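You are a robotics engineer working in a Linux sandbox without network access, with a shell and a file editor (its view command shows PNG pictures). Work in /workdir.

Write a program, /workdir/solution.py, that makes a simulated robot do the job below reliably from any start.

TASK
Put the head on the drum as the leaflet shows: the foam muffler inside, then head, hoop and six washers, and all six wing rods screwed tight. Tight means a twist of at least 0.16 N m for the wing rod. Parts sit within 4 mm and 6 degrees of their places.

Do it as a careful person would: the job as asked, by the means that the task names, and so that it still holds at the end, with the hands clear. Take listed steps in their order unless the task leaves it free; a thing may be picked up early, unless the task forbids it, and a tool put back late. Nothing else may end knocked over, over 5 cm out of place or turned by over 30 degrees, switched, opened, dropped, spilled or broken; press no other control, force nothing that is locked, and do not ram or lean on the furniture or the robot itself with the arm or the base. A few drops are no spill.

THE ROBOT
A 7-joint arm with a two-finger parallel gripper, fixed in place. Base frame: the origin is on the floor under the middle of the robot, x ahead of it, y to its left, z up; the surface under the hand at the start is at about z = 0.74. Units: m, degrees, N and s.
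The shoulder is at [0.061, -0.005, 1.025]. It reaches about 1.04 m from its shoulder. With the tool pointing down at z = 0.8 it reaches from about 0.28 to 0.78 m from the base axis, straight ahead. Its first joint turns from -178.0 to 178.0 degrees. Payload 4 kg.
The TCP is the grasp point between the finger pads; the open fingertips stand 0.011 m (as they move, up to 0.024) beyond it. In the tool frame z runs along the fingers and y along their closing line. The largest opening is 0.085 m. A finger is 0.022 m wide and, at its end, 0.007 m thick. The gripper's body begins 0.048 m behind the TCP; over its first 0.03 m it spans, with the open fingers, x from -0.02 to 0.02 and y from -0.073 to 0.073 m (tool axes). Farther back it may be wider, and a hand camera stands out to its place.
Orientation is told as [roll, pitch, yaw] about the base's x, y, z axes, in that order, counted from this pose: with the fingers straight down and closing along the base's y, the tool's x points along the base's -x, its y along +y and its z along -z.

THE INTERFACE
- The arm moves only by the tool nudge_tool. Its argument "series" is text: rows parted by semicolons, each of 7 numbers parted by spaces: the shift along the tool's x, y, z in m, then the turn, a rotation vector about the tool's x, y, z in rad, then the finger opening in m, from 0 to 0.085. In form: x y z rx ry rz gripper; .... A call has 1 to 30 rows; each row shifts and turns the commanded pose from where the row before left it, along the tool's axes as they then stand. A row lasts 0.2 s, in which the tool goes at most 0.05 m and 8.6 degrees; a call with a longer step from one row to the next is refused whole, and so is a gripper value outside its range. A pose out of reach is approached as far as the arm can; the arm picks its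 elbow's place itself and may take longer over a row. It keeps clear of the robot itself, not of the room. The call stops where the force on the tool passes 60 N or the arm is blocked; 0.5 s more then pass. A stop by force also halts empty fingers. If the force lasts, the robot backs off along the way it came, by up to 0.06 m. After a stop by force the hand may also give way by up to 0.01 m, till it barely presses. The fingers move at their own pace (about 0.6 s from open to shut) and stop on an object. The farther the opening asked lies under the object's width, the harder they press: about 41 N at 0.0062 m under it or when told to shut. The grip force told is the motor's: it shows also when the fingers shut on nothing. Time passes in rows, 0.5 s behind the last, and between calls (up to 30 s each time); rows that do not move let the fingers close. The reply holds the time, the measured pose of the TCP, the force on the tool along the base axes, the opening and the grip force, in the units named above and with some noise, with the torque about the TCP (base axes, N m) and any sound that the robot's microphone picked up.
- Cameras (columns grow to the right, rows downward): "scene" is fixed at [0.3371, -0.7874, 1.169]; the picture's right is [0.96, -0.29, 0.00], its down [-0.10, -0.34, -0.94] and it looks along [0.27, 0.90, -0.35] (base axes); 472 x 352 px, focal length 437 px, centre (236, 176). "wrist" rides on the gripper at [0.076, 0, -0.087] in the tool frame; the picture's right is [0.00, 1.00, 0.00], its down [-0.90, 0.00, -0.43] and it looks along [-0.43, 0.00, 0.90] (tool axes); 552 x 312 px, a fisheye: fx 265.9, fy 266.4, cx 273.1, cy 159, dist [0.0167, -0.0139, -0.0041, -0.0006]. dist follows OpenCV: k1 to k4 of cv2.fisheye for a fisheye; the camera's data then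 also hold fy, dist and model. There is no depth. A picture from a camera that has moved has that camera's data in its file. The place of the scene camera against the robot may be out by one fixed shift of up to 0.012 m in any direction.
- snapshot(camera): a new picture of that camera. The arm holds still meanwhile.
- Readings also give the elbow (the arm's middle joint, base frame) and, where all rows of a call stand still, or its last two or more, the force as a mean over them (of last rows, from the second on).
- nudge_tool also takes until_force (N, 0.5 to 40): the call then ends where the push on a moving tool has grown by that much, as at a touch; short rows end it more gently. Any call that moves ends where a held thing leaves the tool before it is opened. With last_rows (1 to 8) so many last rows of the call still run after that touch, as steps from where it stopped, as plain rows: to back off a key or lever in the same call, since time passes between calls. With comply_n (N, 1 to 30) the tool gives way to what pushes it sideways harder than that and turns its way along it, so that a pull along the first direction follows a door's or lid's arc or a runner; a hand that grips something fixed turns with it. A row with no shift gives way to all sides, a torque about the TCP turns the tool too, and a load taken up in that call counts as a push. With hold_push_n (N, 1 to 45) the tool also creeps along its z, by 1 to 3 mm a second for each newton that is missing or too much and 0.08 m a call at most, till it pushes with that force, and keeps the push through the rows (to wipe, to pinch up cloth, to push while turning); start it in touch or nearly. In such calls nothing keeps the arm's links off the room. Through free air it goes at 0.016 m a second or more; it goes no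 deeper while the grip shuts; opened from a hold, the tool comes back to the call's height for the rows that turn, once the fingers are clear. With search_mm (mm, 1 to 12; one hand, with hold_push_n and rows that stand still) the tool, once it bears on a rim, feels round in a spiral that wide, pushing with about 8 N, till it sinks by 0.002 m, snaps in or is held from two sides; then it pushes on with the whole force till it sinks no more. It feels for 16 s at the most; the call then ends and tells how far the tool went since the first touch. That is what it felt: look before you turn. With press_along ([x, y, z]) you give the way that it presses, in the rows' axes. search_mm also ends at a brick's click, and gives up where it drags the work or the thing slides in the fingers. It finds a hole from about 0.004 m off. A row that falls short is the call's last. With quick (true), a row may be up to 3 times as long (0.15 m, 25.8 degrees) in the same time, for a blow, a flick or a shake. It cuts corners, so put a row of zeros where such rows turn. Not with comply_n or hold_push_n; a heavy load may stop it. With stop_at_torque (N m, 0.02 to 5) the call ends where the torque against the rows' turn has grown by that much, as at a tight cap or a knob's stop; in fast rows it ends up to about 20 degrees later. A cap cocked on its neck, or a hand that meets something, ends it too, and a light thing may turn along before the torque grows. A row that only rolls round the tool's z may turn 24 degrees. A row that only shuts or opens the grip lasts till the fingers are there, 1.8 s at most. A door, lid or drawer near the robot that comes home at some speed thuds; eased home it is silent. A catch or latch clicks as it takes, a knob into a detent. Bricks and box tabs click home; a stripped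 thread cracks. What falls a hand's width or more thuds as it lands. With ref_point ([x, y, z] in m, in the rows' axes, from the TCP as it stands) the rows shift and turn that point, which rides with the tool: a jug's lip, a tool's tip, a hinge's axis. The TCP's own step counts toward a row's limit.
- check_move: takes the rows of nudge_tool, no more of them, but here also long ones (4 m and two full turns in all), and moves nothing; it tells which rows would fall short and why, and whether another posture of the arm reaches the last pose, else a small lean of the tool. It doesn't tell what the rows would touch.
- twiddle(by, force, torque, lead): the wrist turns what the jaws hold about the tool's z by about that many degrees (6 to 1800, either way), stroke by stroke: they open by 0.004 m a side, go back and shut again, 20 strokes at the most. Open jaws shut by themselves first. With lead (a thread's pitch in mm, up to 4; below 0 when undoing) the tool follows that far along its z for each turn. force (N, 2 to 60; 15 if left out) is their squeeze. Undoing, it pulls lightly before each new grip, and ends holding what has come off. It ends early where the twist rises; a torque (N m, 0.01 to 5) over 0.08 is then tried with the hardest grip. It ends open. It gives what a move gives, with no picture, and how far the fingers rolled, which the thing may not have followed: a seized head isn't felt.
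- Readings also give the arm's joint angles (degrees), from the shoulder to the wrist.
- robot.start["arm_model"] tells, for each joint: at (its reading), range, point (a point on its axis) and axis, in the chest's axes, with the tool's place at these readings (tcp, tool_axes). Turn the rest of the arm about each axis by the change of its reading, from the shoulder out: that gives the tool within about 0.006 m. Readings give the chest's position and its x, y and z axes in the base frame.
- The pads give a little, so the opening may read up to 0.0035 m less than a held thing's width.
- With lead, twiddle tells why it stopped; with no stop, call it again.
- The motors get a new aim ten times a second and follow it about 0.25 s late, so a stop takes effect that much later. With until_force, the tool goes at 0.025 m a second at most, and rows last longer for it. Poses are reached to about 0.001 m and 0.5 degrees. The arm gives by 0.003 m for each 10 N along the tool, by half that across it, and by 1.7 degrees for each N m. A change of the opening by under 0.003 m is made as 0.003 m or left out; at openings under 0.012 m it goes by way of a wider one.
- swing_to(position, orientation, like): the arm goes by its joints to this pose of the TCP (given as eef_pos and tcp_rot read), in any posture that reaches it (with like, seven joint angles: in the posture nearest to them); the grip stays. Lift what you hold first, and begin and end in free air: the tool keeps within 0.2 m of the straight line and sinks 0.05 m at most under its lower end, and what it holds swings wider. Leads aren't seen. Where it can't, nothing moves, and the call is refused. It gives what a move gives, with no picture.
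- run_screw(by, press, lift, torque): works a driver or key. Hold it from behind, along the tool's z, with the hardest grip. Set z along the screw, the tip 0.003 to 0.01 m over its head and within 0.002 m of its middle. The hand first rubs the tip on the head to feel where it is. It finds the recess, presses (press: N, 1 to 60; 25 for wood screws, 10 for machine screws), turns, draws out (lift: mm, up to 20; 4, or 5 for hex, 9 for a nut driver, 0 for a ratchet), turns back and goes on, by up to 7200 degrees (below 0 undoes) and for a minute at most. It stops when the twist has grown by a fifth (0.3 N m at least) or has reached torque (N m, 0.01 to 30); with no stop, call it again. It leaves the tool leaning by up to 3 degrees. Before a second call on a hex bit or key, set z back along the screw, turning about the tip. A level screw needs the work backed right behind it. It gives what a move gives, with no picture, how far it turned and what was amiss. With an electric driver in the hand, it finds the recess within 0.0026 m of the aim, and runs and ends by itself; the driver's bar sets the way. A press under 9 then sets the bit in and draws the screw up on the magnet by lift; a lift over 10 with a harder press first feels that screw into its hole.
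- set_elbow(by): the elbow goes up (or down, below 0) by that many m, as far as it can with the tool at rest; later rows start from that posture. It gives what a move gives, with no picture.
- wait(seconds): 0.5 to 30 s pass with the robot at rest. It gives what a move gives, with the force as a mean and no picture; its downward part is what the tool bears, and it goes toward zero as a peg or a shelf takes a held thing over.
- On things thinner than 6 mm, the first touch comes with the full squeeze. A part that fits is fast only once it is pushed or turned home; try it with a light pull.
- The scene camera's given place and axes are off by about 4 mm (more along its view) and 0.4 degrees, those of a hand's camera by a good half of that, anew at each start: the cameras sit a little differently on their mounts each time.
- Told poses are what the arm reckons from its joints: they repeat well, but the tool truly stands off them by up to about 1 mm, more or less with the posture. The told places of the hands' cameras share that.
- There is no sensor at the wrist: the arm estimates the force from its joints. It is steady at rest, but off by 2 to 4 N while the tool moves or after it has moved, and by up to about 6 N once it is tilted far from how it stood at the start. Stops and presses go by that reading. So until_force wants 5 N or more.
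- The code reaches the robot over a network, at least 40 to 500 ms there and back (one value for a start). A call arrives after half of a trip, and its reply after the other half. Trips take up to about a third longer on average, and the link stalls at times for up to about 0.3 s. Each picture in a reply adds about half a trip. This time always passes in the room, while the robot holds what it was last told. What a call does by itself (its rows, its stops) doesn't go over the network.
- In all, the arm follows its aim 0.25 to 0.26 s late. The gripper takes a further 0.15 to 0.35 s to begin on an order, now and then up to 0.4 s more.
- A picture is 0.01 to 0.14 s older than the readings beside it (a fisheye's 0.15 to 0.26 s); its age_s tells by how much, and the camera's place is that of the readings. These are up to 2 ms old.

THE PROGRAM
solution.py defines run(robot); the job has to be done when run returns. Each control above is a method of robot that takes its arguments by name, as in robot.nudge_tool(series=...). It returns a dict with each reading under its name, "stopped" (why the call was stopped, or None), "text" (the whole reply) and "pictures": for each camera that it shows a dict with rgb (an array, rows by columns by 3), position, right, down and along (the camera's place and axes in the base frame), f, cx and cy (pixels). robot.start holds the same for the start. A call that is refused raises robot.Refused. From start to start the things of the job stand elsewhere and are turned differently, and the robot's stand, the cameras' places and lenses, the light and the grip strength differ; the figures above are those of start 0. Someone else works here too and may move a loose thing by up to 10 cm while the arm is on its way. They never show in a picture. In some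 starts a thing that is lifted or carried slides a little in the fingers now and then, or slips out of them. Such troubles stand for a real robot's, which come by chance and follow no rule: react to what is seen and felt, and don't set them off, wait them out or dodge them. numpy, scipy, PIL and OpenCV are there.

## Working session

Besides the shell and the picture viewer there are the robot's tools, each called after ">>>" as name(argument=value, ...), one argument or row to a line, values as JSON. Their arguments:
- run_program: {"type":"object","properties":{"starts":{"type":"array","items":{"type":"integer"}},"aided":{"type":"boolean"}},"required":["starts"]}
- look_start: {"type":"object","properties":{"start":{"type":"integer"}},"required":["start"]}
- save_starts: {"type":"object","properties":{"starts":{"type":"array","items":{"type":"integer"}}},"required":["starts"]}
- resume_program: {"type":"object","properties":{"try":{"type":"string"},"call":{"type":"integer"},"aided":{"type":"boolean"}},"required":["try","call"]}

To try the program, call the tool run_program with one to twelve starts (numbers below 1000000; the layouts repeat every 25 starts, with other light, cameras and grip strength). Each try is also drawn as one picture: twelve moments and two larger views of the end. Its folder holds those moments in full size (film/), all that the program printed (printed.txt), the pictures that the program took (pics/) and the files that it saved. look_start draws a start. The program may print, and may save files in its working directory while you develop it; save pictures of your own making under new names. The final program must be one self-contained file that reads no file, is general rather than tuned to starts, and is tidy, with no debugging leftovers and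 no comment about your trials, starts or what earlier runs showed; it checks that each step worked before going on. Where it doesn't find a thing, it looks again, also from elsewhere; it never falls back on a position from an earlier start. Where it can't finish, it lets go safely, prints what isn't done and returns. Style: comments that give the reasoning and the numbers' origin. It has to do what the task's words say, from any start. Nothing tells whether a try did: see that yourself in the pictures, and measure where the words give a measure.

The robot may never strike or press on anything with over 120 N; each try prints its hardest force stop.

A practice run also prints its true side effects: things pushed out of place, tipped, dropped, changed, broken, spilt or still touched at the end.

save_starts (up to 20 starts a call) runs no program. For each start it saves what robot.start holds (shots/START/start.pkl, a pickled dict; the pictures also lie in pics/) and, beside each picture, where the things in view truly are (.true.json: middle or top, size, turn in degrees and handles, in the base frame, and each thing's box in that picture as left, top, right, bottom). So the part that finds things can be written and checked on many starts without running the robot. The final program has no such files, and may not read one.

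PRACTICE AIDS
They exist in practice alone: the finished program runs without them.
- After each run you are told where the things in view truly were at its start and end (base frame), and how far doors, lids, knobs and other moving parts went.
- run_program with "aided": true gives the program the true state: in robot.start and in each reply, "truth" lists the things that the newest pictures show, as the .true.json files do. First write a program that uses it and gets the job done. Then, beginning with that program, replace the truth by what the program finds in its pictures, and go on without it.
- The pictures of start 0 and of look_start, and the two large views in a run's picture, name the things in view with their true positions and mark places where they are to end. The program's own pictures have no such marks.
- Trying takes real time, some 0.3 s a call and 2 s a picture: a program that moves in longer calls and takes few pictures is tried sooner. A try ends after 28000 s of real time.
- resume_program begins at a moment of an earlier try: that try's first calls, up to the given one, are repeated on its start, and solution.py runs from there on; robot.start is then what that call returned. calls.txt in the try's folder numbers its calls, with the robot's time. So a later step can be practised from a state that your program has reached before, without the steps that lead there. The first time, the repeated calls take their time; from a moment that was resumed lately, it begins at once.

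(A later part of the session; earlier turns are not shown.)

```bash
cd /workdir && cat src/e_board.py src/k_hand.py; ls runs/039_*/; cat exp/hooks.py | head -120
```

```text
# ---------------------------------------------------------------------------- the work board

class Board:
    """The work board and its fixtures. Its frame has a pointing away from the robot and b to the
    left; all sizes were measured off calibrated pictures."""
    TOP, HALF = 0.754, np.array([0.165, 0.435])
    RACK_TOP, STRIP_TOP, ROW = 0.792, 0.770, -0.142

    def __init__(self, x, y, yaw):
        self.origin, self.yaw, self.axes = np.array([x, y, 0.0]), yaw, turn(UP, yaw)
        self.rack_holes = [self.place(self.ROW, 0.17 + 0.047 * k, self.RACK_TOP) for k in range(6)]
        self.washer_seats = [self.place(self.ROW, -0.18 - 0.045 * k, self.STRIP_TOP) for k in range(6)]
        self.rack = self.block(-0.157, -0.127, 0.15, 0.425, self.RACK_TOP)
        self.solids = [self.block(-0.165, 0.165, -0.435, 0.435, self.TOP), self.rack,
                       self.block(-0.157, -0.127, -0.42, -0.165, self.STRIP_TOP),
                       post(self.place(0.022, 0.295), TABLE, 0.798, 0.06)]      # the head's pedestal
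        # The leaflet; and all beyond the table's back and ends, where there are walls and shelves.
        self.surroundings = [self.block(0.19, 0.40, -0.21, 0.21, 1.0), self.block(0.39, 0.7, -1, 1, 1.7),
                             self.block(-0.3, 0.7, 0.67, 1, 1.7), self.block(-0.3, 0.7, -1, -0.72, 1.7)]

    def place(self, a, b, z=0.0):
        return self.origin + self.axes @ [a, b, z]

    def moved(self, dx, dy, degrees):
        return Board(self.origin[0] + dx, self.origin[1] + dy, self.yaw + degrees)

    def local(self, points):
        return (points - self.origin) @ self.axes

    def grid(self, corner, far_corner, step, heights):
        a, b, z = np.meshgrid(*[np.arange(low, high, step) for low, high in zip(corner, far_corner)], heights)
        return np.column_stack([a.ravel(), b.ravel(), z.ravel()]) @ self.axes.T + self.origin

    def block(self, a0, a1, b0, b1, top):
        return Box(self.place((a0 + a1) / 2, (b0 + b1) / 2, (TABLE + top) / 2), self.axes,
                   [(a1 - a0) / 2, (b1 - b0) / 2, (top - TABLE) / 2])


def find_board(views):
    """Lays the board's outline over a bird's-eye map of wood against table. Gives the best board and
    the share of its outline that the pictures bear out."""
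    cell = 0.006
    x, y = np.meshgrid(np.arange(-0.5, 1.4, cell), np.arange(-1.3, 1.3, cell), indexing="ij")
    votes = np.zeros(x.shape, np.float32)
    for view in views:
        pixels = view.project(np.stack([x, y, np.full(x.shape, Board.TOP)], -1))
        votes += view.sample((1.0 * view.wood() - view.green()) * view.free, pixels)
    votes = np.clip(votes, -1, 1)
    u, v = np.meshgrid(*[np.arange(-85, 86) * cell] * 2, indexing="ij")
    best = (-np.inf, None)
    for yaw in np.arange(-90, 90, 2.0):
        c, s = heading(yaw)[:2]
        outside = np.maximum(np.abs(c * u + s * v) - Board.HALF[0], np.abs(c * v - s * u) - Board.HALF[1])
        stencil = np.float32(-np.clip(outside / cell, -1, 1) * (np.abs(outside) < 0.035))
        score = cv2.filter2D(votes, -1, stencil, borderType=cv2.BORDER_CONSTANT) / np.abs(stencil).sum()
        i = np.unravel_index(np.argmax(score), score.shape)
        if score[i] > best[0]:
            best = (score[i], (x[i], y[i], yaw))
    share, (x, y, yaw) = best
    return Board(x, y, yaw if heading(yaw)[:2] @ [x, y] > 0 else wrap(yaw + 180)), share


# ---------------------------------------------------------------------------- taking and putting down

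class Hand:
    """Takes things, lets go of them, and gets clear after a mishap."""

    def __init__(self, bench):
        self.bench, self.arm = bench, bench.arm
        self.hold = self.lost_at = None

    def grip(self, hold):
        """Comes in along the hold's way and shuts the fingers; a mishap if they don't find the thing."""
        arm, bench = self.arm, self.bench
        arm.grip = hold.opening
        bench.go(hold.p + hold.way * 0.05, hold.R)
        arm.move(hold.p + hold.way * 0.012, step=0.015, until_force=12)
        if not arm.stopped:
            arm.refine()
            # Heights are known to a millimetre or two, so a hold that reaches to the floor feels for it.
            floor = clearance(hold.p, hold.R, hand_shape(hold.width)[TIP_CORNERS], bench.board.solids)
            feel = floor < 0.002 and hold.way[2] > 0.5
            last = [(hold.p + UP * 0.003, hold.R), (hold.p - UP * (floor + 0.004), hold.R)] if feel else [(hold.p, hold.R)]
            arm.follow(last, step=0.002 if feel else 0.004, until_force=6 if feel else 9)
            ST(arm, 'down floor %.4f off %s' % (floor, (arm.p - hold.p).round(4)))
            if feel and arm.stopped:
                arm.shift(UP * (floor + tip_reach(hold.width) - tip_reach(hold.opening)))
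        if np.linalg.norm(arm.p - hold.p) < 0.007:
            arm.set_grip(hold.squeeze)
            ST(arm, 'shut')
            if self.has(hold):
                self.hold, arm.load = hold, hold.load()
                return
        self.let_go(hold.opening, hold.way)
        raise Mishap("the fingers missed a thing")

    def has(self, hold):
        arm = self.arm
        if hold.squeeze > 0.02:     # foam yields to the opening asked, and shows only by its force
            return arm.reply["grasp_force"] > 1.5
        return arm.opening > 0.0015 and abs(arm.opening - hold.width) < hold.slack

    def take(self, hold, lift=0.07):
        """Grips a thing and lifts it."""
        arm = self.arm
        self.grip(hold)
        out = hold.p + (hold.way if hold.way[2] > 0.5 else UP) * 0.05
        arm.follow([(out, hold.R), (out + UP * (lift - 0.05), hold.R)], step=0.012)
        ST(arm, 'lifted')
        arm.report_trouble()
        self.check()

    def check(self):
        if not self.has(self.hold):
            raise Mishap("a thing slipped from the fingers")

    def open(self, opening):
        self.arm.set_grip(opening)
        self.hold, self.arm.load = None, np.zeros((0, 4))

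    def let_go(self, opening, way=UP):
        self.open(opening)
        self.arm.shift(way * 0.05, step=0.012)

    def lay_down(self, pose, opening=None):
        """Brings the held thing down to a pose, or as far as it goes, and lets go."""
        p, R = self.hold.tool_pose(*pose)
        self.bench.go(p + UP * 0.03, R)
        self.check()
        self.arm.move(p, step=0.005, until_force=6)
        self.let_go(opening or self.hold.opening)

    def feel_in(self, p, R, offsets, over, within):
        """Lowers the held thing toward a hole, from so far over the tool's place p and at each of the offsets
        in turn, till it gets within so much of that place. True if it does."""
        arm = self.arm
        for offset in offsets:
            if arm.aim_p[2] < p[2] + over - 0.001:
                arm.move(at(arm.aim_p, p[2] + over))
            arm.move(p + offset + UP * over, R, step=0.004)
            arm.report_trouble()
            arm.refine()
            arm.move(p + offset, step=0.0015, until_force=6)
            ST(arm, 'probe %s short %.4f' % ((offset * 1000).round(1), arm.p[2] - p[2]))
            self.check()
            if arm.p[2] < p[2] + within:
                return True
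        return False

    def get_clear(self):
        """Puts back what is still in the fingers, and lifts the hand."""
        arm, hold = self.arm, self.hold
        arm.rest()
        arm.rebase()
        if hold is not None and self.has(hold):
            arm.shift(UP * 0.04, step=0.012)
            try:
                self.bench.go(hold.p + UP * 0.06, hold.R)
                arm.move(hold.p - UP * 0.002, step=0.005, until_force=6)
            except Failed:
                arm.move(at(arm.p, TABLE), step=0.005, until_force=6)
            self.let_go(hold.opening, hold.way)
        self.open(max(arm.opening + 0.006, 0.03))
        arm.move(arm.raised(arm.p, arm.R, arm.q, 0.93)[0], step=0.02)

    def whereabouts(self, guess):
        """Where to look for the thing of the last try: at the guess, unless it was lost on the way."""
        return guess if self.lost_at is None else at(self.lost_at, 0.785)

    @contextmanager
    def mending(self):
        """Runs one try at a step, and gets clear if it ends in a mishap. If a thing was lost, it notes where."""
        self.lost_at = None
        try:
            yield
        except Mishap as mishap:
            LOG('MISHAP', mishap, 't', self.arm.reply['clock'])
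            if self.hold is not None and not self.has(self.hold):
                self.lost_at = self.hold.thing_pose(self.arm.p, self.arm.R)[0]
                DROPPED(self.bench)
            self.get_clear()

    def persist(self, step):
        """Runs a step, and begins it anew after a mishap that it doesn't mend by itself."""
        for _ in range(3):
            with self.mending():
                return step()
        raise Failed("the arm is hindered again and again")
runs/039_start283/:
calls.txt
film
film.png
log.txt
noway_28.pkl
noway_30.pkl
noway_32.pkl
noway_34.pkl
noway_36.pkl
noway_38.pkl
noway_40.pkl
noway_42.pkl
pics
printed.txt
shot_001.pkl
shot_002.pkl
shot_003.pkl
shot_004.pkl
shot_005.pkl
shot_006.pkl
shot_007.pkl
shot_008.pkl
shot_009.pkl
shot_010.pkl
shot_011.pkl
shot_012.pkl
shot_013.pkl
shot_014.pkl
shot_015.pkl
shot_016.pkl
shot_017.pkl
shot_018.pkl
shot_019.pkl
shot_020.pkl
shot_021.pkl
shot_022.pkl
shot_023.pkl
shot_024.pkl
shot_025.pkl
shot_026.pkl
shot_027.pkl
shot_028.pkl
shot_029.pkl
shot_030.pkl
shot_031.pkl
shot_032.pkl
shot_033.pkl
shot_034.pkl
shot_035.pkl
shot_036.pkl
shot_037.pkl
shot_038.pkl
shot_039.pkl
shot_040.pkl
shot_041.pkl
shot_042.pkl
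solution.py

runs/039_start288/:
calls.txt
film
film.png
log.txt
noway_28.pkl
noway_30.pkl
noway_32.pkl
noway_34.pkl
noway_36.pkl
noway_38.pkl
noway_40.pkl
noway_42.pkl
pics
printed.txt
shot_001.pkl
shot_002.pkl
shot_003.pkl
shot_004.pkl
shot_005.pkl
shot_006.pkl
shot_007.pkl
shot_008.pkl
shot_009.pkl
shot_010.pkl
shot_011.pkl
shot_012.pkl
shot_013.pkl
shot_014.pkl
shot_015.pkl
shot_016.pkl
shot_017.pkl
shot_018.pkl
shot_019.pkl
shot_020.pkl
shot_021.pkl
shot_022.pkl
shot_023.pkl
shot_024.pkl
shot_025.pkl
shot_026.pkl
shot_027.pkl
shot_028.pkl
shot_029.pkl
shot_030.pkl
shot_031.pkl
shot_032.pkl
shot_033.pkl
shot_034.pkl
shot_035.pkl
shot_036.pkl
shot_037.pkl
shot_038.pkl
shot_039.pkl
shot_040.pkl
shot_041.pkl
shot_042.pkl
solution.py

runs/039_start290/:
calls.txt
film
film.png
log.txt
noway_32.pkl
pics
printed.txt
shot_001.pkl
shot_002.pkl
shot_003.pkl
shot_004.pkl
shot_005.pkl
shot_006.pkl
shot_007.pkl
shot_008.pkl
shot_009.pkl
shot_010.pkl
shot_011.pkl
shot_012.pkl
shot_013.pkl
shot_014.pkl
shot_015.pkl
shot_016.pkl
shot_017.pkl
shot_018.pkl
shot_019.pkl
shot_020.pkl
shot_021.pkl
shot_022.pkl
shot_023.pkl
shot_024.pkl
shot_025.pkl
shot_026.pkl
shot_027.pkl
shot_028.pkl
shot_029.pkl
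shot_030.pkl
shot_031.pkl
shot_032.pkl
shot_033.pkl
shot_034.pkl
shot_035.pkl
shot_036.pkl
shot_037.pkl
shot_038.pkl
shot_039.pkl
solution.py

runs/039_start299/:
calls.txt
film
film.png
log.txt
noway_27.pkl
noway_29.pkl
noway_31.pkl
noway_33.pkl
pics
printed.txt
shot_001.pkl
shot_002.pkl
shot_003.pkl
shot_004.pkl
shot_005.pkl
shot_006.pkl
shot_007.pkl
shot_008.pkl
shot_009.pkl
shot_010.pkl
shot_011.pkl
shot_012.pkl
shot_013.pkl
shot_014.pkl
shot_015.pkl
shot_016.pkl
shot_017.pkl
shot_018.pkl
shot_019.pkl
shot_020.pkl
shot_021.pkl
shot_022.pkl
shot_023.pkl
shot_024.pkl
shot_025.pkl
shot_026.pkl
shot_027.pkl
shot_028.pkl
shot_029.pkl
shot_030.pkl
shot_031.pkl
shot_032.pkl
shot_033.pkl
shot_034.pkl
shot_035.pkl
shot_036.pkl
shot_037.pkl
shot_038.pkl
shot_039.pkl
shot_040.pkl
shot_041.pkl
shot_042.pkl
shot_043.pkl
shot_044.pkl
shot_045.pkl
shot_046.pkl
shot_047.pkl
shot_048.pkl
shot_049.pkl
shot_050.pkl
shot_051.pkl
shot_052.pkl
shot_053.pkl
shot_054.pkl
shot_055.pkl
solution.py

runs/039_start305/:
calls.txt
film
film.png
log.txt
pics
printed.txt
shot_001.pkl
shot_002.pkl
shot_003.pkl
shot_004.pkl
shot_005.pkl
shot_006.pkl
shot_007.pkl
shot_008.pkl
shot_009.pkl
shot_010.pkl
shot_011.pkl
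shot_012.pkl
shot_013.pkl
shot_014.pkl
shot_015.pkl
shot_016.pkl
shot_017.pkl
shot_018.pkl
shot_019.pkl
shot_020.pkl
shot_021.pkl
shot_022.pkl
shot_023.pkl
shot_024.pkl
shot_025.pkl
shot_026.pkl
shot_027.pkl
shot_028.pkl
shot_029.pkl
shot_030.pkl
shot_031.pkl
shot_032.pkl
shot_033.pkl
shot_034.pkl
shot_035.pkl
shot_036.pkl
shot_037.pkl
shot_038.pkl
shot_039.pkl
shot_040.pkl
shot_041.pkl
shot_042.pkl
shot_043.pkl
shot_044.pkl
shot_045.pkl
shot_046.pkl
shot_047.pkl
solution.py

runs/039_start306/:
calls.txt
film
film.png
log.txt
noway_29.pkl
noway_31.pkl
noway_33.pkl
noway_35.pkl
noway_37.pkl
noway_39.pkl
noway_41.pkl
noway_43.pkl
pics
printed.txt
shot_001.pkl
shot_002.pkl
shot_003.pkl
shot_004.pkl
shot_005.pkl
shot_006.pkl
shot_007.pkl
shot_008.pkl
shot_009.pkl
shot_010.pkl
shot_011.pkl
shot_012.pkl
shot_013.pkl
shot_014.pkl
shot_015.pkl
shot_016.pkl
shot_017.pkl
shot_018.pkl
shot_019.pkl
shot_020.pkl
shot_021.pkl
shot_022.pkl
shot_023.pkl
shot_024.pkl
shot_025.pkl
shot_026.pkl
shot_027.pkl
shot_028.pkl
shot_029.pkl
shot_030.pkl
shot_031.pkl
shot_032.pkl
shot_033.pkl
shot_034.pkl
shot_035.pkl
shot_036.pkl
shot_037.pkl
shot_038.pkl
shot_039.pkl
shot_040.pkl
shot_041.pkl
shot_042.pkl
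shot_043.pkl
solution.py

import pickle,time as _t
np.set_printoptions(precision=4, suppress=True, linewidth=200)
def LOG(*x):
    with open('log.txt','a') as f: print(*x,file=f)
def ST(a,tag=''):
    LOG('  ',tag,'| p',a.p,'err',((a.p-a.aim_p)*1000).round(1),'F',a.force,'op',a.opening,a.reply['grasp_force'],'q',a.q.round().astype(int),'t',a.reply['clock'], ('STOP '+a.stopped[:70]) if a.stopped else '', a.reply.get('sound',''))
NS=[0]; TRUTH=[]; LIMIT=[3600]
def KEEP(b,rep):
    a=b.arm; NS[0]+=1
    if a.reply['clock']>LIMIT[0]: raise KeyError('watchdog')
    pickle.dump(dict(pic=rep['pictures']['wrist'],p=a.p,R=a.R,q=a.q,truth=rep.get('truth'),opening=a.opening,mount=b.mount,gain=b.gain,
        board=b.board and (*b.board.origin[:2],b.board.yaw),shell=b.shell,head=b.head,hoop=b.hoop,muffler=b.muffler,t=a.reply['clock']),open('shot_%03d.pkl'%NS[0],'wb'))
    TRUTH.append(rep.get('truth') or [])
def TRUE(name,near=None,n=1):
    ts=[t for T in TRUTH[:-n-1:-1] for t in T if name in t['name']]
    if not ts: return None
    return ts[0] if near is None else min(ts,key=lambda t:round(float(np.linalg.norm(np.array(t['centre'])-near)),3))
def SHOW(b,tag,rods=None):
    LOG(tag,'shot',NS[0],'t',b.arm.reply['clock'],'cpu %.0f'%_t.process_time())
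    for rod in (b.rods if rods is None else rods)+REJ:
        c=rod.p+rod.axis*.0255; t=TRUE('rod',c,3 if rods is not None else 25)
        if any(rod is r for r in REJ) and rod.share<.3: continue
        LOG('     ','REJ' if any(rod is r for r in REJ) else 'rod',(b.board.local(c)*1000).round().astype(int),'hole',rod.hole,'tilt %.0f m %.0f s %.2f'%(angle(-rod.axis,UP),rod.merit,rod.share),
            t and 'err %s tilt %d yaw %.0f'%(((c-t['centre'])*1000).round(1),t['tilt'],wrap(bearing(rod.R[:,0])-t['yaw'],180)))
    REJ.clear()
REJ=[]
def REJECT(rod,ok):
    if not ok: REJ.append(rod)
def PLAN(rod,hold,k,pose):
    p,R=hold.tool_pose(*pose)
    LOG('PLAN w',hold.width,'lean %.0f theta %.0f cam %.1f'%(angle(hold.R[:,2],-UP),angle(hold.R[:,2],rod.axis),hold.R[:,0]@rod.axis),'way',hold.way.round(1),'inner',hold.inner_p,'hole',k,'heading %.0f'%(bearing(R[:,2])),'crowded'*int(hold.crowded),'cpu %.0f'%_t.process_time())
def TRUE_ROD(b,hold):
    rod=Rod(*hold.thing_pose(b.arm.p,b.arm.R)); c=rod.p+rod.axis*.0255; t=TRUE('rod',c)
    if t: LOG('      in hand shot',NS[0],'true-model',((t['centre']-c)*1000).round(1),'tilt %d/%.0f'%(t['tilt'],angle(-rod.axis,UP)))
MID=dict(head=-.0065,hoop=.001,muffler=0,washer=-.0015,shell=-.021)
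def CMP(name,p,R,n=1,period=60):
    c=p+MID[name]*(R[:,2] if name!='washer' else UP); t=TRUE(name,c,n)
    return t and 'true-model %s tilt %s/%.1f yaw %.1f'%(((t['centre']-c)*1000).round(1),t.get('tilt'),angle(R[:,2],UP),wrap(t.get('yaw',0)+90-bearing(R[:,0]),period))
def TRUE_HELD(b,hold,name,snap=True):
    if 'truth' not in b.robot.start: return
    if snap: b.picture()
    LOG('      in hand shot',NS[0],name,CMP(name,*hold.thing_pose(b.arm.p,b.arm.R)))
def ROUND(b,shape,pose,views):
    name={DRUM:'hoop',SHELL:'shell',HOOP:'hoop',HEAD:'head'}[shape]
    p,R,share=fit(views,shape,*pose,FREE,(4,3,2,2))
    LOG('  located',name,'shot',NS[0],b.board.local(pose[0]),CMP(name,*pose,2),'| free %.2f'%share,((p-pose[0])*1000).round(1),'tilt %.1f'%angle(R[:,2],UP))
def MUFF(b,pose): LOG('  muffler shot',NS[0],b.board.local(pose[0]),'off centre',((pose[0]-b.shell[0])*1000).round(1),CMP('muffler',*pose,3))
def EARLOG(b,k,p,share,ear):
    t=TRUE('hoop'); e=None
    if t: e=min(np.array(t['centre'])+six()@turn(UP,t['yaw']+90).T,key=lambda e:np.linalg.norm(e-p))
    w=TRUE('washer',p)
    LOG('  ear',k,'shot',NS[0],'bare' if ear is None else 'washer-ear %s'%((p-ear)*1000).round(1)[:2],'%.2f'%share,'true ear-model',t and ((e-p)*1000).round(1)[:2],w and np.linalg.norm(w['centre']-p)<.03 and ('true washer',((w['centre']-p)*1000).round(1),w['tilt']))
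def LUGLOG(b,near,far,c,s):
    t=TRUE('shell')
    LOG('  lugs shot',NS[0],'%.2f %.2f'%(c,s),'near',((near-b.lugs()[3])*1000).round(1),'far',((far-b.lugs()[0])*1000).round(1),'dist %.1f'%(np.linalg.norm(far-near)*1000),t and ('true-model',((t['centre']-(near+far)/2)*1000).round(1)[:2],round(wrap(t['yaw']+90-bearing(far-near),60),1)))
def WINGLOG(b,k,rod):
    old=b.screwed[k]; t=TRUE('rod',old.p); s=TRUE('shell')
    LOG('  wing',k,'shot',NS[0],rod and 'moved %s %.0f'%(((rod.p-old.p)*1000).round(1)[:2],wrap(bearing(rod.R[:,0])-bearing(old.R[:,0]),180)),t and ('true',((t['centre']-(rod or old).p)*1000).round(1)[:2],t['centre'][2],t['tilt']),s and ('shell',s['centre'],s['yaw']))
def DROPPED(b):
    rep=b.robot.snapshot(camera='scene'); LOG('   DROPPED',b.arm.p,[(t['name'],t['centre'],t.get('tilt')) for t in rep.get('truth',[])])
def LAYOUT(robot):
    import json
    mine=sorted(tuple(t['centre']) for t in robot.start.get('truth',[]))
    def score(n):
        th=[t['centre'] for c in ('wrist','scene') for t in json.load(open('/workdir/shots/%d/pics/000_%s.true.json'%(n,c)))['things']]
        return sum(min(np.linalg.norm(np.array(th)-m,axis=1))<.002 for m in mine)
    return max(range(25),key=score) if mine else None
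def WASHLOG(p): LOG('  washer shot',NS[0],CMP('washer',p,np.eye(3)))
def ROWS(a,end,leeway,detour):
    up=a.kin.with_elbow_up(end)
    if leeway>25 or np.abs(up-a.q)[3:].max()>25 or (abs(M_[1][2])>25 and len(ELB)<12):
        if abs(M_[1][2])>25: ELB.append(1)
        LOG('   rows',leeway,detour,'gave',M_[1].round(),'plan',end.round(),'elbow',a.q.round(),'plan',up.round(),'%.1fs'%(a.reply['clock']-M_[0]))
ELB=[]
def NOWAY(a,p,R,solids):
    LOG('   NOWAY',a.q.round(),p,[g.round() for g in a.postures(p,R)])
    try: pickle.dump(dict(q=a.q,aim=(a.aim_p,a.aim_R),p=p,R=R,load=a.load,grip=a.grip,solids=[(type(s).__name__,s.__dict__) for s in solids]),open('noway_%d.pkl'%NS[0],'wb'))
    except Exception: pass
M_=[0,0]
def MARK(a): M_[:]=a.reply['clock'],a.q
def SWUNG(a,goal): LOG("   SWING %s -> %s %.0fs goal %s" % (M_[1].round(), a.q.round(), a.reply['clock'] - M_[0], goal.round()))
def TWIST(a,b): LOG('      twist',a,b); return abs(a-b)
def STRAY(b,w):
    t=TRUE('washer',w.p,3); LOG('  stray shot',NS[0],b.board.local(w.p),'tilt %.0f'%angle(w.axis,-UP),t and ('true',((t['centre']-w.p-.0015*w.axis)*1000).round(1),t['tilt']))
def STEP(b,n): LOG('=====',n,'t',b.arm.reply['clock'],'cpu %.0f'%_t.process_time())
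def TRACE(b):
    import traceback; LOG(traceback.format_exc()); STEP(b,'FAILED')
```

```bash
cd /workdir && diff /tmp/src_032/m_parts.py src/m_parts.py; diff /tmp/src_032/i_plan.py src/i_plan.py; for s in 283 288 299 306 290 305; do echo == $s; tools/p.sh 039_start$s 140 | head -30; done
```

```text
99c99
<         hand.take(hold, lift=0.13)
---
>         hand.take(hold, lift=0.2)
102,103c102,103
<         bench.go(p + UP * 0.03, R)
<         hand.check()
---
>         # It comes down on an arc about the far rim, 12 mm too far ahead: if it droops, its film meets the rim
>         # and is tipped back into line.
105c105,113
<         arm.follow([(p, R), (p + 0.003 * back, R)], step=0.004)
---
>         chords = [heading(slope) - heading(7) for slope in range(55, 0, -8)]
>         arc = [(p + 0.214 * (c * back + s * UP) - (0.012 + 0.013 * s) * back, R) for c, s, _ in chords]
>         bench.go(*arc[0])
>         hand.check()
>         TRUE_HELD(bench, hold, 'head')
>         arm.follow(arc, step=0.012)
>         arm.refine()
>         ST(arm, 'head over')
>         arm.shift(0.015 * back, step=0.004)
143a144,149
> def drooping(balls, edge, angles):
>     """The balls of a thing that is held by its edge, hanging down from there by each of these angles."""
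>     return np.vstack([np.column_stack([edge + (balls[:, :3] - edge) @ turn(np.cross(edge, UP), droop).T, balls[:, 3]])
>                       for droop in angles])
> 
> 
147c153,154
<     balls = balls_of(np.vstack([ring(0.1, -0.007), ring(0.05, -0.007, n=12)]), 0.008)
---
>     balls = drooping(balls_of(np.vstack([ring(0.1, -0.007), ring(0.05, -0.007, n=12)]), 0.008), 0.107 * heading(180),
>                      (0, 23, 46))       # only friction keeps it level; if it slides, it ends up held by its ring's wall
169c176,177
<             yield -8000 * wall[2] - 4000 * depth, Hold(p + wall, R @ tool(azimuth + side), width, 0.026, R[:, 2], p, R, balls)
---
>             yield -8000 * wall[2] - 4000 * depth, Hold(p + wall, R @ tool(azimuth + side), width, 0.026, R[:, 2], p, R,
>                                                        drooping(balls, 0.105 * heading(azimuth), (0, 12)))
== 283
===== finding t 0.0 cpu 1
 rows 25 False gave [-24. 51. 46. 21. -24. 112. -79.] plan [-23. 51. 48. 21. -26. 112. -79.] elbow [-25. 50. 37. 21. -17. 111. -81.] plan [-
cal 11 0.08633769346983784 [-0.0016 0.0011 -0.0012 -0.0019 -0.0008 0.0012 0.0011 0.0009 0.1448]
aligned 13
hole 1 shot 16 t 90.3 cpu 5
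 rod [-142 217 790] hole 1 tilt 0 m 132 s 0.94 err [ 0.3 -0.5 -0.5] tilt 0 yaw 0
survey shot 16 t 90.3 cpu 11
 rod [-142 217 790] hole 1 tilt 0 m 132 s 0.94 err [ 0.3 -0.5 -0.5] tilt 0 yaw 0
 rod [-220 96 747] hole None tilt 96 m 384 s 0.59 err [ 1.1 -0.4 -0.1] tilt 96 yaw -0
 rod [-206 402 747] hole None tilt 96 m 393 s 0.64 err [-1. 2.5 -0.1] tilt 96 yaw -5
 rod [-193 354 751] hole None tilt 74 m 317 s 0.59 err [ 0.2 -0.1 0.9] tilt 75 yaw 2
 rod [-245 332 747] hole None tilt 96 m 343 s 0.60 err [-0. -0.1 -0.1] tilt 96 yaw 0
 rod [-242 398 747] hole None tilt 96 m 327 s 0.67 err [ 0.4 -0.6 -0.1] tilt 96 yaw -0
 muffler [0.87 0.27 0.18 0.17 0.27 0.21 0.17] [ 0.5055 -0.2503 0.7707] 1
===== muffler t 90.3 cpu 12
 round 0.72 0.60 [ 0.7434 -0.135 0.8096] tilt 2.2
 located shell shot 18 [0.0351 0.0001 0.812 ] true-model [-0.3 0.6 0. ] tilt 0/0.0 yaw -0.1 | free 0.73 [0.2 0.1 0.1] tilt 0.5
 rows 25 False gave [-84. 32. -43. 131. 58. -4. -14.] plan [-81. 30. -39. 131. 72. -7. -27.] elbow [-72. 27. -27. 132. 81. -13. -38.] plan [
 muffler [0.72 0.15 0.17 0.15 0.21 0.18 0.2 ] [ 0.5063 -0.2504 0.7705] 1
 muffler shot 21 [-0.2015 -0.1151 0.7696] off centre [-236.8 -114.7 -42.4] true-model [-0.4 0.3 0.4] tilt 0/0.2 yaw -16.1
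PLAN muffler ring lean 0 0.055
 down floor 0.0136 off [-0.0001 0.0003 -0.0001] | p [ 0.5063 -0.25 0.7835] err [-0.1 0.3 -0.1] F [-0.1 1.1 0.8] op 0.0751 0.0 q [-34 45 -7 9
 shut | p [ 0.5066 -0.2503 0.7849] err [ 0.2 -0. 1.3] F [-0.4 1. 2.3] op 0.0412 8.0 q [-34 45 -7 92 7 43 -6] t 142.9 
 lifted | p [ 0.5065 -0.2506 0.8539] err [ 0.1 -0.3 0.3] F [ 0.3 -0.2 -1.4] op 0.0403 7.2 q [-34 39 -8 88 7 53 -6] t 145.1 
 round 0.73 0.58 [ 0.7434 -0.1352 0.8095] tilt 2.2
 located shell shot 23 [0.0352 0.0001 0.812 ] true-model [-0.3 0.6 0. ] tilt 0/0.0 yaw -0.1 | free 0.74 [0.2 0.2 0.2] tilt 0.5
 muffler [0.87 0.17 0.18 0.14 0.19 0.21 0.17] [ 0.7443 -0.1345 0.7946] 1
 muffler shot 26 [0.0353 0.001 0.7945] off centre [ 0.2 1. -17.5] true-model [-0.5 0.6 1.5] tilt 0/1.2 yaw -1.0
===== head t 180.2 cpu 21
 round 0.84 0.82 [0.7313 0.1595 0.7977] tilt 3.4
== 288
===== finding t 0.0 cpu 1
 rows 25 False gave [ 33. 33. 71. 74. -20. 89. -70.] plan [ 33. 34. 72. 74. -21. 90. -69.] elbow [ 18. 24. 37. 73. -2. 86. -85.] plan [ 6. 2
 rows 25 False gave [-48. 37. -31. 98. 8. 51. 91.] plan [-48. 37. -31. 98. 8. 51. 91.] elbow [-32. 33. -5. 98. -11. 52. 108.] plan [-41. 35.
cal 16 0.061849318077210835 [ 0.0021 0.0008 0.0004 -0.001 0.0016 -0.0014 0.0116 0.0068 0.0033]
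 rows 25 False gave [ -8. 31. -31. 106. 6. 26. 26.] plan [ -8. 31. -31. 106. 7. 26. 26.] elbow [ -2. 29. -22. 107. -5. 26. 36.] plan [ -0. 2
 rows 25 False gave [-28. 29. -30. 108. -8. 30. 57.] plan [-27. 29. -30. 108. -8. 30. 57.] elbow [-19. 27. -18. 108. -20. 32. 68.] plan [-19
aligned 13
hole 1 shot 16 t 90.1 cpu 5
 rod [-142 217 790] hole 1 tilt 0 m 136 s 0.88 err [-1.1 -0.3 -0.5] tilt 0 yaw -1
survey shot 16 t 90.1 cpu 11
 rod [-142 217 790] hole 1 tilt 0 m 136 s 0.88 err [-1.1 -0.3 -0.5] tilt 0 yaw -1
 rod [-199 289 747] hole None tilt 96 m 378 s 0.54 err [-0.4 -0.2 0.9] tilt 83 yaw -2
 rod [-204 170 747] hole None tilt 96 m 406 s 0.63 err [-1.6 0. -0.1] tilt 96 yaw 0
 rod [-204 348 747] hole None tilt 96 m 351 s 0.69 err [-1.8 0. -0.1] tilt 96 yaw 1
 rod [-199 424 747] hole None tilt 96 m 393 s 0.67 err [-0.6 0.1 -0.1] tilt 96 yaw 1
 rod [-201 256 747] hole None tilt 94 m 309 s 0.50 err [-1.3 -0.7 0.4] tilt 96 yaw 3
 muffler [0.96 0.27 0.26 0.23 0.26 0.18 0.21] [0.4363 0.0478 0.7699] 1
===== muffler t 90.1 cpu 11
 round 0.73 0.63 [0.6927 0.1648 0.809 ] tilt 2.7
 located shell shot 18 [0.0352 0. 0.812 ] true-model [ 0.5 -0.2 0. ] tilt 0/0.0 yaw 0.0 | free 0.73 [ 0. -0. -0.] tilt 0.1
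 rows 25 False gave [ 59. 20. 36. 127. 1. 38. -98.] plan [ 57. 20. 34. 127. 2. 38. -99.] elbow [ 44. 18. 16. 126. 11. 39. -110.] plan [ 43. 
 muffler [0.95 0.29 0.19 0.23 0.16 0.24 0.2 ] [0.4363 0.0477 0.7701] 0
 muffler shot 21 [-0.221 -0.1172 0.7689] off centre [-256.2 -117.3 -43.1] true-model [0.6 0.1 1.1] tilt 0/0.2 yaw -22.6
PLAN muffler ring lean 0 0.055
 down floor 0.0228 off [ 0.0002 -0.0001 -0.0005] | p [0.4366 0.0478 0.7824] err [ 0.2 -0.1 -0.5] F [ 0.4 -0.5 1.7] op 0.0751 0.0 q [ 8 34 1 
 shut | p [0.4361 0.0477 0.7832] err [-0.3 -0.2 0.3] F [ 0.6 -1. 3.4] op 0.0405 6.6 q [ 8 34 1 119 -1 27 -21] t 138.2 
 lifted | p [0.4367 0.0472 0.8531] err [ 0.3 -0.7 0.2] F [-0.1 -1.2 -1.1] op 0.0405 7.1 q [ 8 25 1 116 -1 39 -21] t 140.4 
 round 0.76 0.60 [0.6924 0.165 0.8092] tilt 2.6
 located shell shot 23 [0.0351 0.0001 0.812 ] true-model [ 0.5 -0.2 0. ] tilt 0/0.0 yaw -0.0 | free 0.75 [ 0.1 -0. -0. ] tilt 0.2
 muffler [0.84 0.19 0.18 0.21 0.16 0.2 0.19] [0.6933 0.1655 0.7943] 2
== 299
===== finding t 0.0 cpu 1
 rows 25 False gave [ -0. 47. 64. 38. -32. 108. -72.] plan [ -0. 47. 65. 38. -33. 108. -72.] elbow [-14. 40. 15. 36. 2. 103. -87.] plan [-13
 rows 25 False gave [-60. 52. -46. 76. 25. 65. 79.] plan [-60. 52. -46. 75. 26. 65. 79.] elbow [-48. 46. -21. 76. 3. 62. 94.] plan [-46. 45.
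cal 14 0.13879837762853445 [-0.0032 0.0003 -0.0022 0.0026 -0.0039 -0.0057 0.0006 -0.0096 0.3239]
aligned 16
survey shot 15 t 99.3 cpu 10
 rod [-259 405 747] hole None tilt 96 m 382 s 0.66 err [-1.8 0.2 -0.1] tilt 96 yaw 1
 rod [-250 219 747] hole None tilt 96 m 377 s 0.61 err [ 0.1 1.1 -0.1] tilt 96 yaw -0
 rod [-75 156 761] hole None tilt 96 m 289 s 0.83 err [-0.4 3.1 -0.1] tilt 96 yaw 0
 rod [-195 200 751] hole None tilt 77 m 248 s 0.68 err [ 0.9 0.5 -0.4] tilt 77 yaw -1
 rod [-169 351 772] hole None tilt 5 m 202 s 0.77 err [-0.9 0.8 0.1] tilt 5 yaw 2
 rod [-154 458 747] hole None tilt 96 m 186 s 0.56 err [-2.8 1. 0.9] tilt 89 yaw 2
 muffler [0.75 0.29 0.29 0.19 0.23 0.28 0.2 ] [ 0.5118 -0.0962 0.776 ] 17
===== muffler t 99.3 cpu 10
 round 0.79 0.80 [0.7427 0.0163 0.8124] tilt 0.1
 located shell shot 17 [ 0.0348 -0.0001 0.812 ] true-model [ 0.3 -1.3 0. ] tilt 0/0.0 yaw -0.3 | free 0.80 [ 0. -0. 0.4] tilt 0.1
 rows 25 False gave [-69. 27. -42. 125. -11. 26. 79.] plan [-69. 27. -42. 125. -11. 26. 79.] elbow [-48. 21. -14. 125. -36. 32. 104.] plan [
 rows 25 False gave [ 23. 20. 34. 124. -26. 29. 26.] plan [ 8. 19. 14. 123. -11. 27. 12.] elbow [ 6. 19. 13. 123. -10. 27. 11.] plan [ 8. 19
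 muffler [0.81 0.13 0.17 0.16 0.24 0.18 0.2 ] [ 0.5117 -0.0961 0.7755] 16
 muffler shot 20 [-0.1957 -0.1117 0.7748] off centre [-230.2 -112.2 -37.2] true-model [-0.5 -1.1 2.2] tilt 17/16.6 yaw -1.6
PLAN muffler ring lean 0 0.055
 down floor 0.0193 off [ 0.0003 0.0003 -0.0002] | p [ 0.5111 -0.0956 0.7882] err [ 0.3 0.3 -0.2] F [-0.7 1.7 1.7] op 0.0752 0.0 q [ -3 40 14
 shut | p [ 0.5109 -0.0955 0.7885] err [0.1 0.4 0.1] F [-1.7 2.1 2.5] op 0.0412 7.4 q [ -3 40 14 103 -14 38 10] t 152.0 
 lifted | p [ 0.5108 -0.0961 0.8582] err [-0. -0.2 -0.2] F [0.3 1.4 1.3] op 0.0404 7.0 q [ -1 33 16 100 -11 49 8] t 154.9 
 round 0.75 0.75 [0.7425 0.0164 0.812 ] tilt 0.1
 located shell shot 22 [0.0346 0. 0.812 ] true-model [ 0.5 -1.5 0. ] tilt 0/0.0 yaw -0.3 | free 0.75 [-0. -0.1 0. ] tilt 0.1
 muffler [0.76 0.15 0.14 0.17 0.16 0.2 0.18] [0.7446 0.0167 0.7946] 2
 muffler shot 25 [0.0361 0.0007 0.7954] off centre [ 1.5 0.7 -16.6] true-model [ 0. -2.1 0.6] tilt 0/1.1 yaw -28.7
===== head t 196.7 cpu 15
 round 0.93 0.93 [0.7291 0.3112 0.7996] tilt 0.2
== 306
===== finding t 0.0 cpu 1
 rows 25 False gave [-100. 53. -45. 73. 25. 66. 82.] plan [-99. 53. -45. 73. 24. 66. 83.] elbow [-86. 46. -16. 74. -0. 63. 100.] plan [-86. 
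cal 16 0.13988496136670658 [-0.0007 0.0008 0.0031 -0.0016 -0.0006 -0.0037 0.0072 -0.0005 -0.7884]
 rows 25 False gave [-41. 40. -26. 80. 14. 53. 21.] plan [-40. 40. -25. 80. 13. 53. 21.] elbow [-36. 39. -18. 80. 7. 52. 26.] plan [-37. 39.
aligned 9
hole 0 shot 16 t 77.4 cpu 5
 rod [-142 170 789] hole 0 tilt 0 m 134 s 0.86 err [-1.4 -0.1 -0.5] tilt 0 yaw 0
hole 4 shot 17 t 82.0 cpu 5
 rod [-142 358 789] hole 4 tilt 0 m 138 s 0.89 err [-1.3 -0.3 -0.5] tilt 0 yaw 1
survey shot 17 t 82.0 cpu 13
 rod [-142 170 789] hole 0 tilt 0 m 134 s 0.86 err [-1.4 -0.1 -0.5] tilt 0 yaw 0
 rod [-142 358 789] hole 4 tilt 0 m 138 s 0.89 err [-1.3 -0.3 -0.5] tilt 0 yaw 1
 rod [-190 303 747] hole None tilt 96 m 408 s 0.60 err [-0. -0.3 -0.1] tilt 96 yaw -0
 rod [-218 400 747] hole None tilt 96 m 415 s 0.54 err [-0.2 0.3 -0.1] tilt 96 yaw -0
 rod [-229 247 747] hole None tilt 96 m 409 s 0.59 err [-0.1 -0.6 -0.1] tilt 96 yaw 0
 rod [-184 198 747] hole None tilt 96 m 231 s 0.54 err [ 0. 0. -0.1] tilt 96 yaw -0
 muffler [0.8 0.26 0.24 0.22 0.21 0.2 0.24] [ 0.5336 -0.1726 0.7712] 0
===== muffler t 82.0 cpu 13
 round 0.76 0.77 [ 0.6061 -0.4441 0.8119] tilt 0.2
 located shell shot 19 [0.0347 0.0002 0.812 ] true-model [0.9 0.1 0. ] tilt 0/0.0 yaw -0.2 | free 0.76 [ 0.1 0. -0. ] tilt 0.2
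 rows 25 False gave [-60. 25. -39. 128. 5. 12. 33.] plan [-60. 25. -39. 128. 6. 12. 32.] elbow [-55. 24. -32. 128. -11. 13. 49.] plan [-42. 
 muffler [0.81 0.14 0.2 0.14 0.12 0.14 0.15] [ 0.5337 -0.1727 0.7709] 0
 muffler shot 22 [-0.2082 0.1413 0.7693] off centre [-72.1 271.4 -42.7] true-model [0.1 0.7 0.7] tilt 0/0.4 yaw -27.8
PLAN muffler ring lean 0 0.055
 down floor 0.0188 off [ 0.0002 -0.0002 -0.0003] | p [ 0.5341 -0.1729 0.783 ] err [ 0.2 -0.2 -0.3] F [-1.1 0.5 -1.5] op 0.0752 0.0 q [-15 44
 shut | p [ 0.5339 -0.1724 0.7844] err [-0. 0.3 1.1] F [-1.7 2.5 1.6] op 0.042 7.6 q [-15 44 8 94 -9 42 12] t 127.1 
 lifted | p [ 0.534 -0.1724 0.8533] err [0.1 0.3 0. ] F [-1.4 1.6 0. ] op 0.0407 6.6 q [-14 38 9 91 -7 52 11] t 129.2 
 round 0.75 0.76 [ 0.6063 -0.4442 0.812 ] tilt 0.3
 located shell shot 24 [0.0349 0.0002 0.812 ] true-model [0.8 0.3 0. ] tilt 0/0.0 yaw -0.2 | free 0.75 [ 0.1 0.1 -0. ] tilt 0.3
 muffler [0.85 0.14 0.2 0.21 0.13 0.14 0.13] [ 0.6073 -0.445 0.7951] 2
== 290
===== finding t 0.0 cpu 1
 rows 25 False gave [ 12. 25. 27. 79. 1. 79. -90.] plan [ 13. 25. 27. 79. 1. 79. -90.] elbow [ 12. 25. 27. 79. 1. 79. -90.] plan [ 5. 24. 15
 rows 25 False gave [-51. 39. -38. 97. 14. 52. 85.] plan [-52. 40. -39. 97. 15. 52. 84.] elbow [-33. 34. -8. 97. -9. 52. 105.] plan [-37. 34
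cal 14 0.0965712167564463 [ 0.0001 0.0001 0.0002 -0. -0.0003 0.0007 0.0061 0.0005 0.0377]
 rows 25 False gave [ -8. 31. -31. 106. 8. 26. 25.] plan [ -9. 31. -31. 106. 7. 26. 25.] elbow [ -5. 30. -26. 106. 0. 26. 32.] plan [ -1. 28
 rows 25 False gave [-30. 30. -33. 108. -5. 30. 54.] plan [-30. 30. -34. 108. -3. 30. 52.] elbow [-24. 29. -25. 108. -14. 31. 62.] plan [-18
aligned 15
survey shot 15 t 75.1 cpu 12
 rod [-208 336 747] hole None tilt 96 m 371 s 0.44 err [ 0.7 0.2 -0.1] tilt 96 yaw 1
 rod [-188 251 747] hole None tilt 96 m 360 s 0.53 err [ 1.6 -1.2 -0.1] tilt 96 yaw -1
 rod [-229 345 746] hole None tilt 85 m 312 s 0.54 err [0.5 0.9 0.4] tilt 84 yaw 1
 rod [-60 158 761] hole None tilt 96 m 262 s 0.65 err [ 0.8 -0.1 -0.1] tilt 96 yaw -0
 rod [-161 367 788] hole None tilt 3 m 160 s 0.69 err [ 1.2 -0.6 -1. ] tilt 2 yaw 0
 rod [-189 401 747] hole None tilt 82 m 215 s 0.62 err [-0.4 0.5 -0.6] tilt 80 yaw -1
 muffler [0.71 0.18 0.26 0.21 0.25 0.14 0.24] [0.5275 0.0654 0.7896] 3
===== muffler t 75.1 cpu 12
 round 0.66 0.67 [0.6936 0.1648 0.8128] tilt 0.5
 located shell shot 17 [0.0349 0.0002 0.812 ] true-model [-0.6 0.1 0. ] tilt 0/0.0 yaw 0.0 | free 0.65 [ 0.2 -0.1 0.5] tilt 0.6
 rows 25 False gave [-38. 22. -32. 124. -22. 29. 86.] plan [-38. 22. -32. 124. -22. 29. 86.] elbow [-25. 20. -16. 125. -33. 32. 97.] plan [-
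 rows 25 False gave [ 42. 23. 34. 117. -24. 34. 21.] plan [ 27. 21. 13. 116. -9. 32. 7.] elbow [ 28. 21. 15. 116. -10. 32. 8.] plan [ 27. 21
 muffler [0.69 0.13 0.18 0.22 0.2 0.21 0.19] [0.5272 0.0642 0.7815] 3
 muffler shot 20 [-0.1319 -0.1003 0.7836] off centre [-166.9 -100.4 -28.4] true-model [-0.7 0.5 0.4] tilt 0/0.3 yaw 0.2
PLAN muffler ring lean 0 0.055
 down floor 0.0235 off [ 0.0003 -0.0003 -0.0003] | p [0.527 0.0642 0.7973] err [ 0.3 -0.3 -0.3] F [ 0. -1. 0.2] op 0.0752 0.1 q [ 19 40 16 1
 shut | p [0.5272 0.0642 0.7986] err [ 0.5 -0.3 1. ] F [-0.6 -1.8 2.8] op 0.04 3.4 q [ 18 40 16 101 -16 41 6] t 120.3 
 lifted | p [0.5266 0.0636 0.8551] err [0. 0. 0.] F [ 0.5 0.7 -0.9] op 0.0382 0.6 q [ 20 34 18 98 -13 49 4] t 122.0 STOP stopped in row 6: t
MISHAP the move was stopped: stopped in row 6: the held thing left the tool; the commanded pose is now the measured one t 122.0
 DROPPED [0.5266 0.0636 0.8551] [('drum head', [0.68, 0.46, 0.794], 0), ('foam muffler', [0.524, 0.064, 0.784], 0), ('sleeve washer', [0.516
 round 0.74 0.73 [0.6937 0.1641 0.8121] tilt 0.5
 located shell shot 22 [ 0.035 -0.0003 0.812 ] true-model [-0.6 0.7 0. ] tilt 0/0.0 yaw 0.1 | free 0.73 [ 0.1 -0.2 0.1] tilt 0.5
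== 305
===== finding t 0.0 cpu 1
 rows 25 False gave [ -9. 53. -56. 83. 33. 63. 66.] plan [ -9. 53. -56. 83. 33. 63. 66.] elbow [ 7. 42. -22. 84. 3. 56. 89.] plan [ 8. 42. -
cal 16 0.1273161077570344 [ 0.0018 -0.0001 0.0016 0.0049 0.0003 -0.013 -0.0013 0.0086 -0.3569]
 rows 25 False gave [ 36. 37. -33. 96. 15. 31. 17.] plan [ 36. 37. -33. 96. 15. 31. 17.] elbow [ 50. 33. -11. 96. -12. 31. 40.] plan [ 47. 3
aligned 8
survey shot 15 t 70.8 cpu 14
 rod [-200 134 747] hole None tilt 96 m 364 s 0.46 err [ 0.6 0.7 -0.1] tilt 96 yaw 1
 rod [-185 356 753] hole None tilt 109 m 332 s 0.58 err [0.4 0.7 1.6] tilt 104 yaw 2
 rod [-217 276 747] hole None tilt 96 m 382 s 0.55 err [ 0.6 1.3 -0.1] tilt 96 yaw 0
 rod [-161 266 788] hole None tilt 5 m 185 s 0.64 err [ 0.2 1. -0.7] tilt 4 yaw 3
 rod [-106 211 764] hole None tilt 103 m 249 s 0.56 err [ 1.5 -0.1 2.9] tilt 96 yaw 1
 rod [-131 444 755] hole None tilt 61 m 175 s 0.41 err [-3.7 -0.7 -1.8] tilt 60 yaw 28
 muffler [0.67 0.18 0.18 0.19 0.36 0.31 0.12] [0.4106 0.4006 0.7882] 3
===== muffler t 70.8 cpu 14
 round 0.62 0.49 [0.4446 0.6074 0.81 ] tilt 3.3
 located shell shot 17 [0.0352 0.0008 0.812 ] true-model [-0.6 -0.3 0. ] tilt 0/0.0 yaw -0.5 | free 0.60 [ 0.2 -0.1 0.2] tilt 0.4
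 rows 25 False gave [ 99. 25. 48. 124. -11. 20. -28.] plan [ 91. 22. 36. 124. 7. 19. -46.] elbow [ 93. 23. 39. 124. 1. 19. -40.] plan [ 77. 
 rows 25 False gave [ 94. 33. 35. 108. -3. 27. -44.] plan [ 94. 33. 35. 108. -3. 27. -44.] elbow [ 88. 32. 27. 108. 8. 27. -54.] plan [ 81. 
 muffler [0.63 0.19 0.18 0.19 0.19 0.13 0.2 ] [0.4107 0.4003 0.7853] 3
 muffler shot 20 [-0.1357 -0.1209 0.7859] off centre [ -34.5 -206.9 -26.1] true-model [-1.1 -0.4 -1.9] tilt 0/2.2 yaw 10.1
PLAN muffler ring lean 15 0.055
 down floor 0.0164 off [ 0.0001 0.0003 -0.0009] | p [0.4081 0.4007 0.7987] err [ 0.1 0.3 -0.9] F [-0.4 0.3 0.7] op 0.0751 0.0 q [ 70 43 22 9
 shut | p [0.4079 0.4008 0.8006] err [-0.1 0.4 1. ] F [-0.7 -1.5 2.4] op 0.0403 7.2 q [ 70 43 22 99 -4 32 -52] t 125.7 
 lifted | p [0.4082 0.4005 0.8698] err [0.2 0.1 0.2] F [ 0.5 1.6 -2.9] op 0.0403 6.5 q [ 71 36 24 96 -2 42 -52] t 127.7 
 round 0.66 0.64 [0.4444 0.6074 0.8126] tilt 0.2
 located shell shot 22 [0.0351 0.0009 0.812 ] true-model [-0.4 -0.4 0. ] tilt 0/0.0 yaw -0.6 | free 0.64 [0. 0. 0.5] tilt 0.1
 muffler [0.59 0.19 0.12 0.14 0.15 0.16 0.14] [0.4416 0.6071 0.8001] 10
 muffler shot 25 [0.0325 0.0025 0.8005] off centre [ -3. -0.8 -11.5] true-model [-0.4 -0.6 0.5] tilt 13/10.2 yaw -10.0
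PLAN muffler ring lean 15 0.055
 down floor 0.0377 off [-0.0004 -0. -0. ] | p [0.4387 0.6046 0.814 ] err [-0.4 -0. -0. ] F [-0.7 0.9 0.2] op 0.0751 0.0 q [61 57 4 60 -2 48 
```

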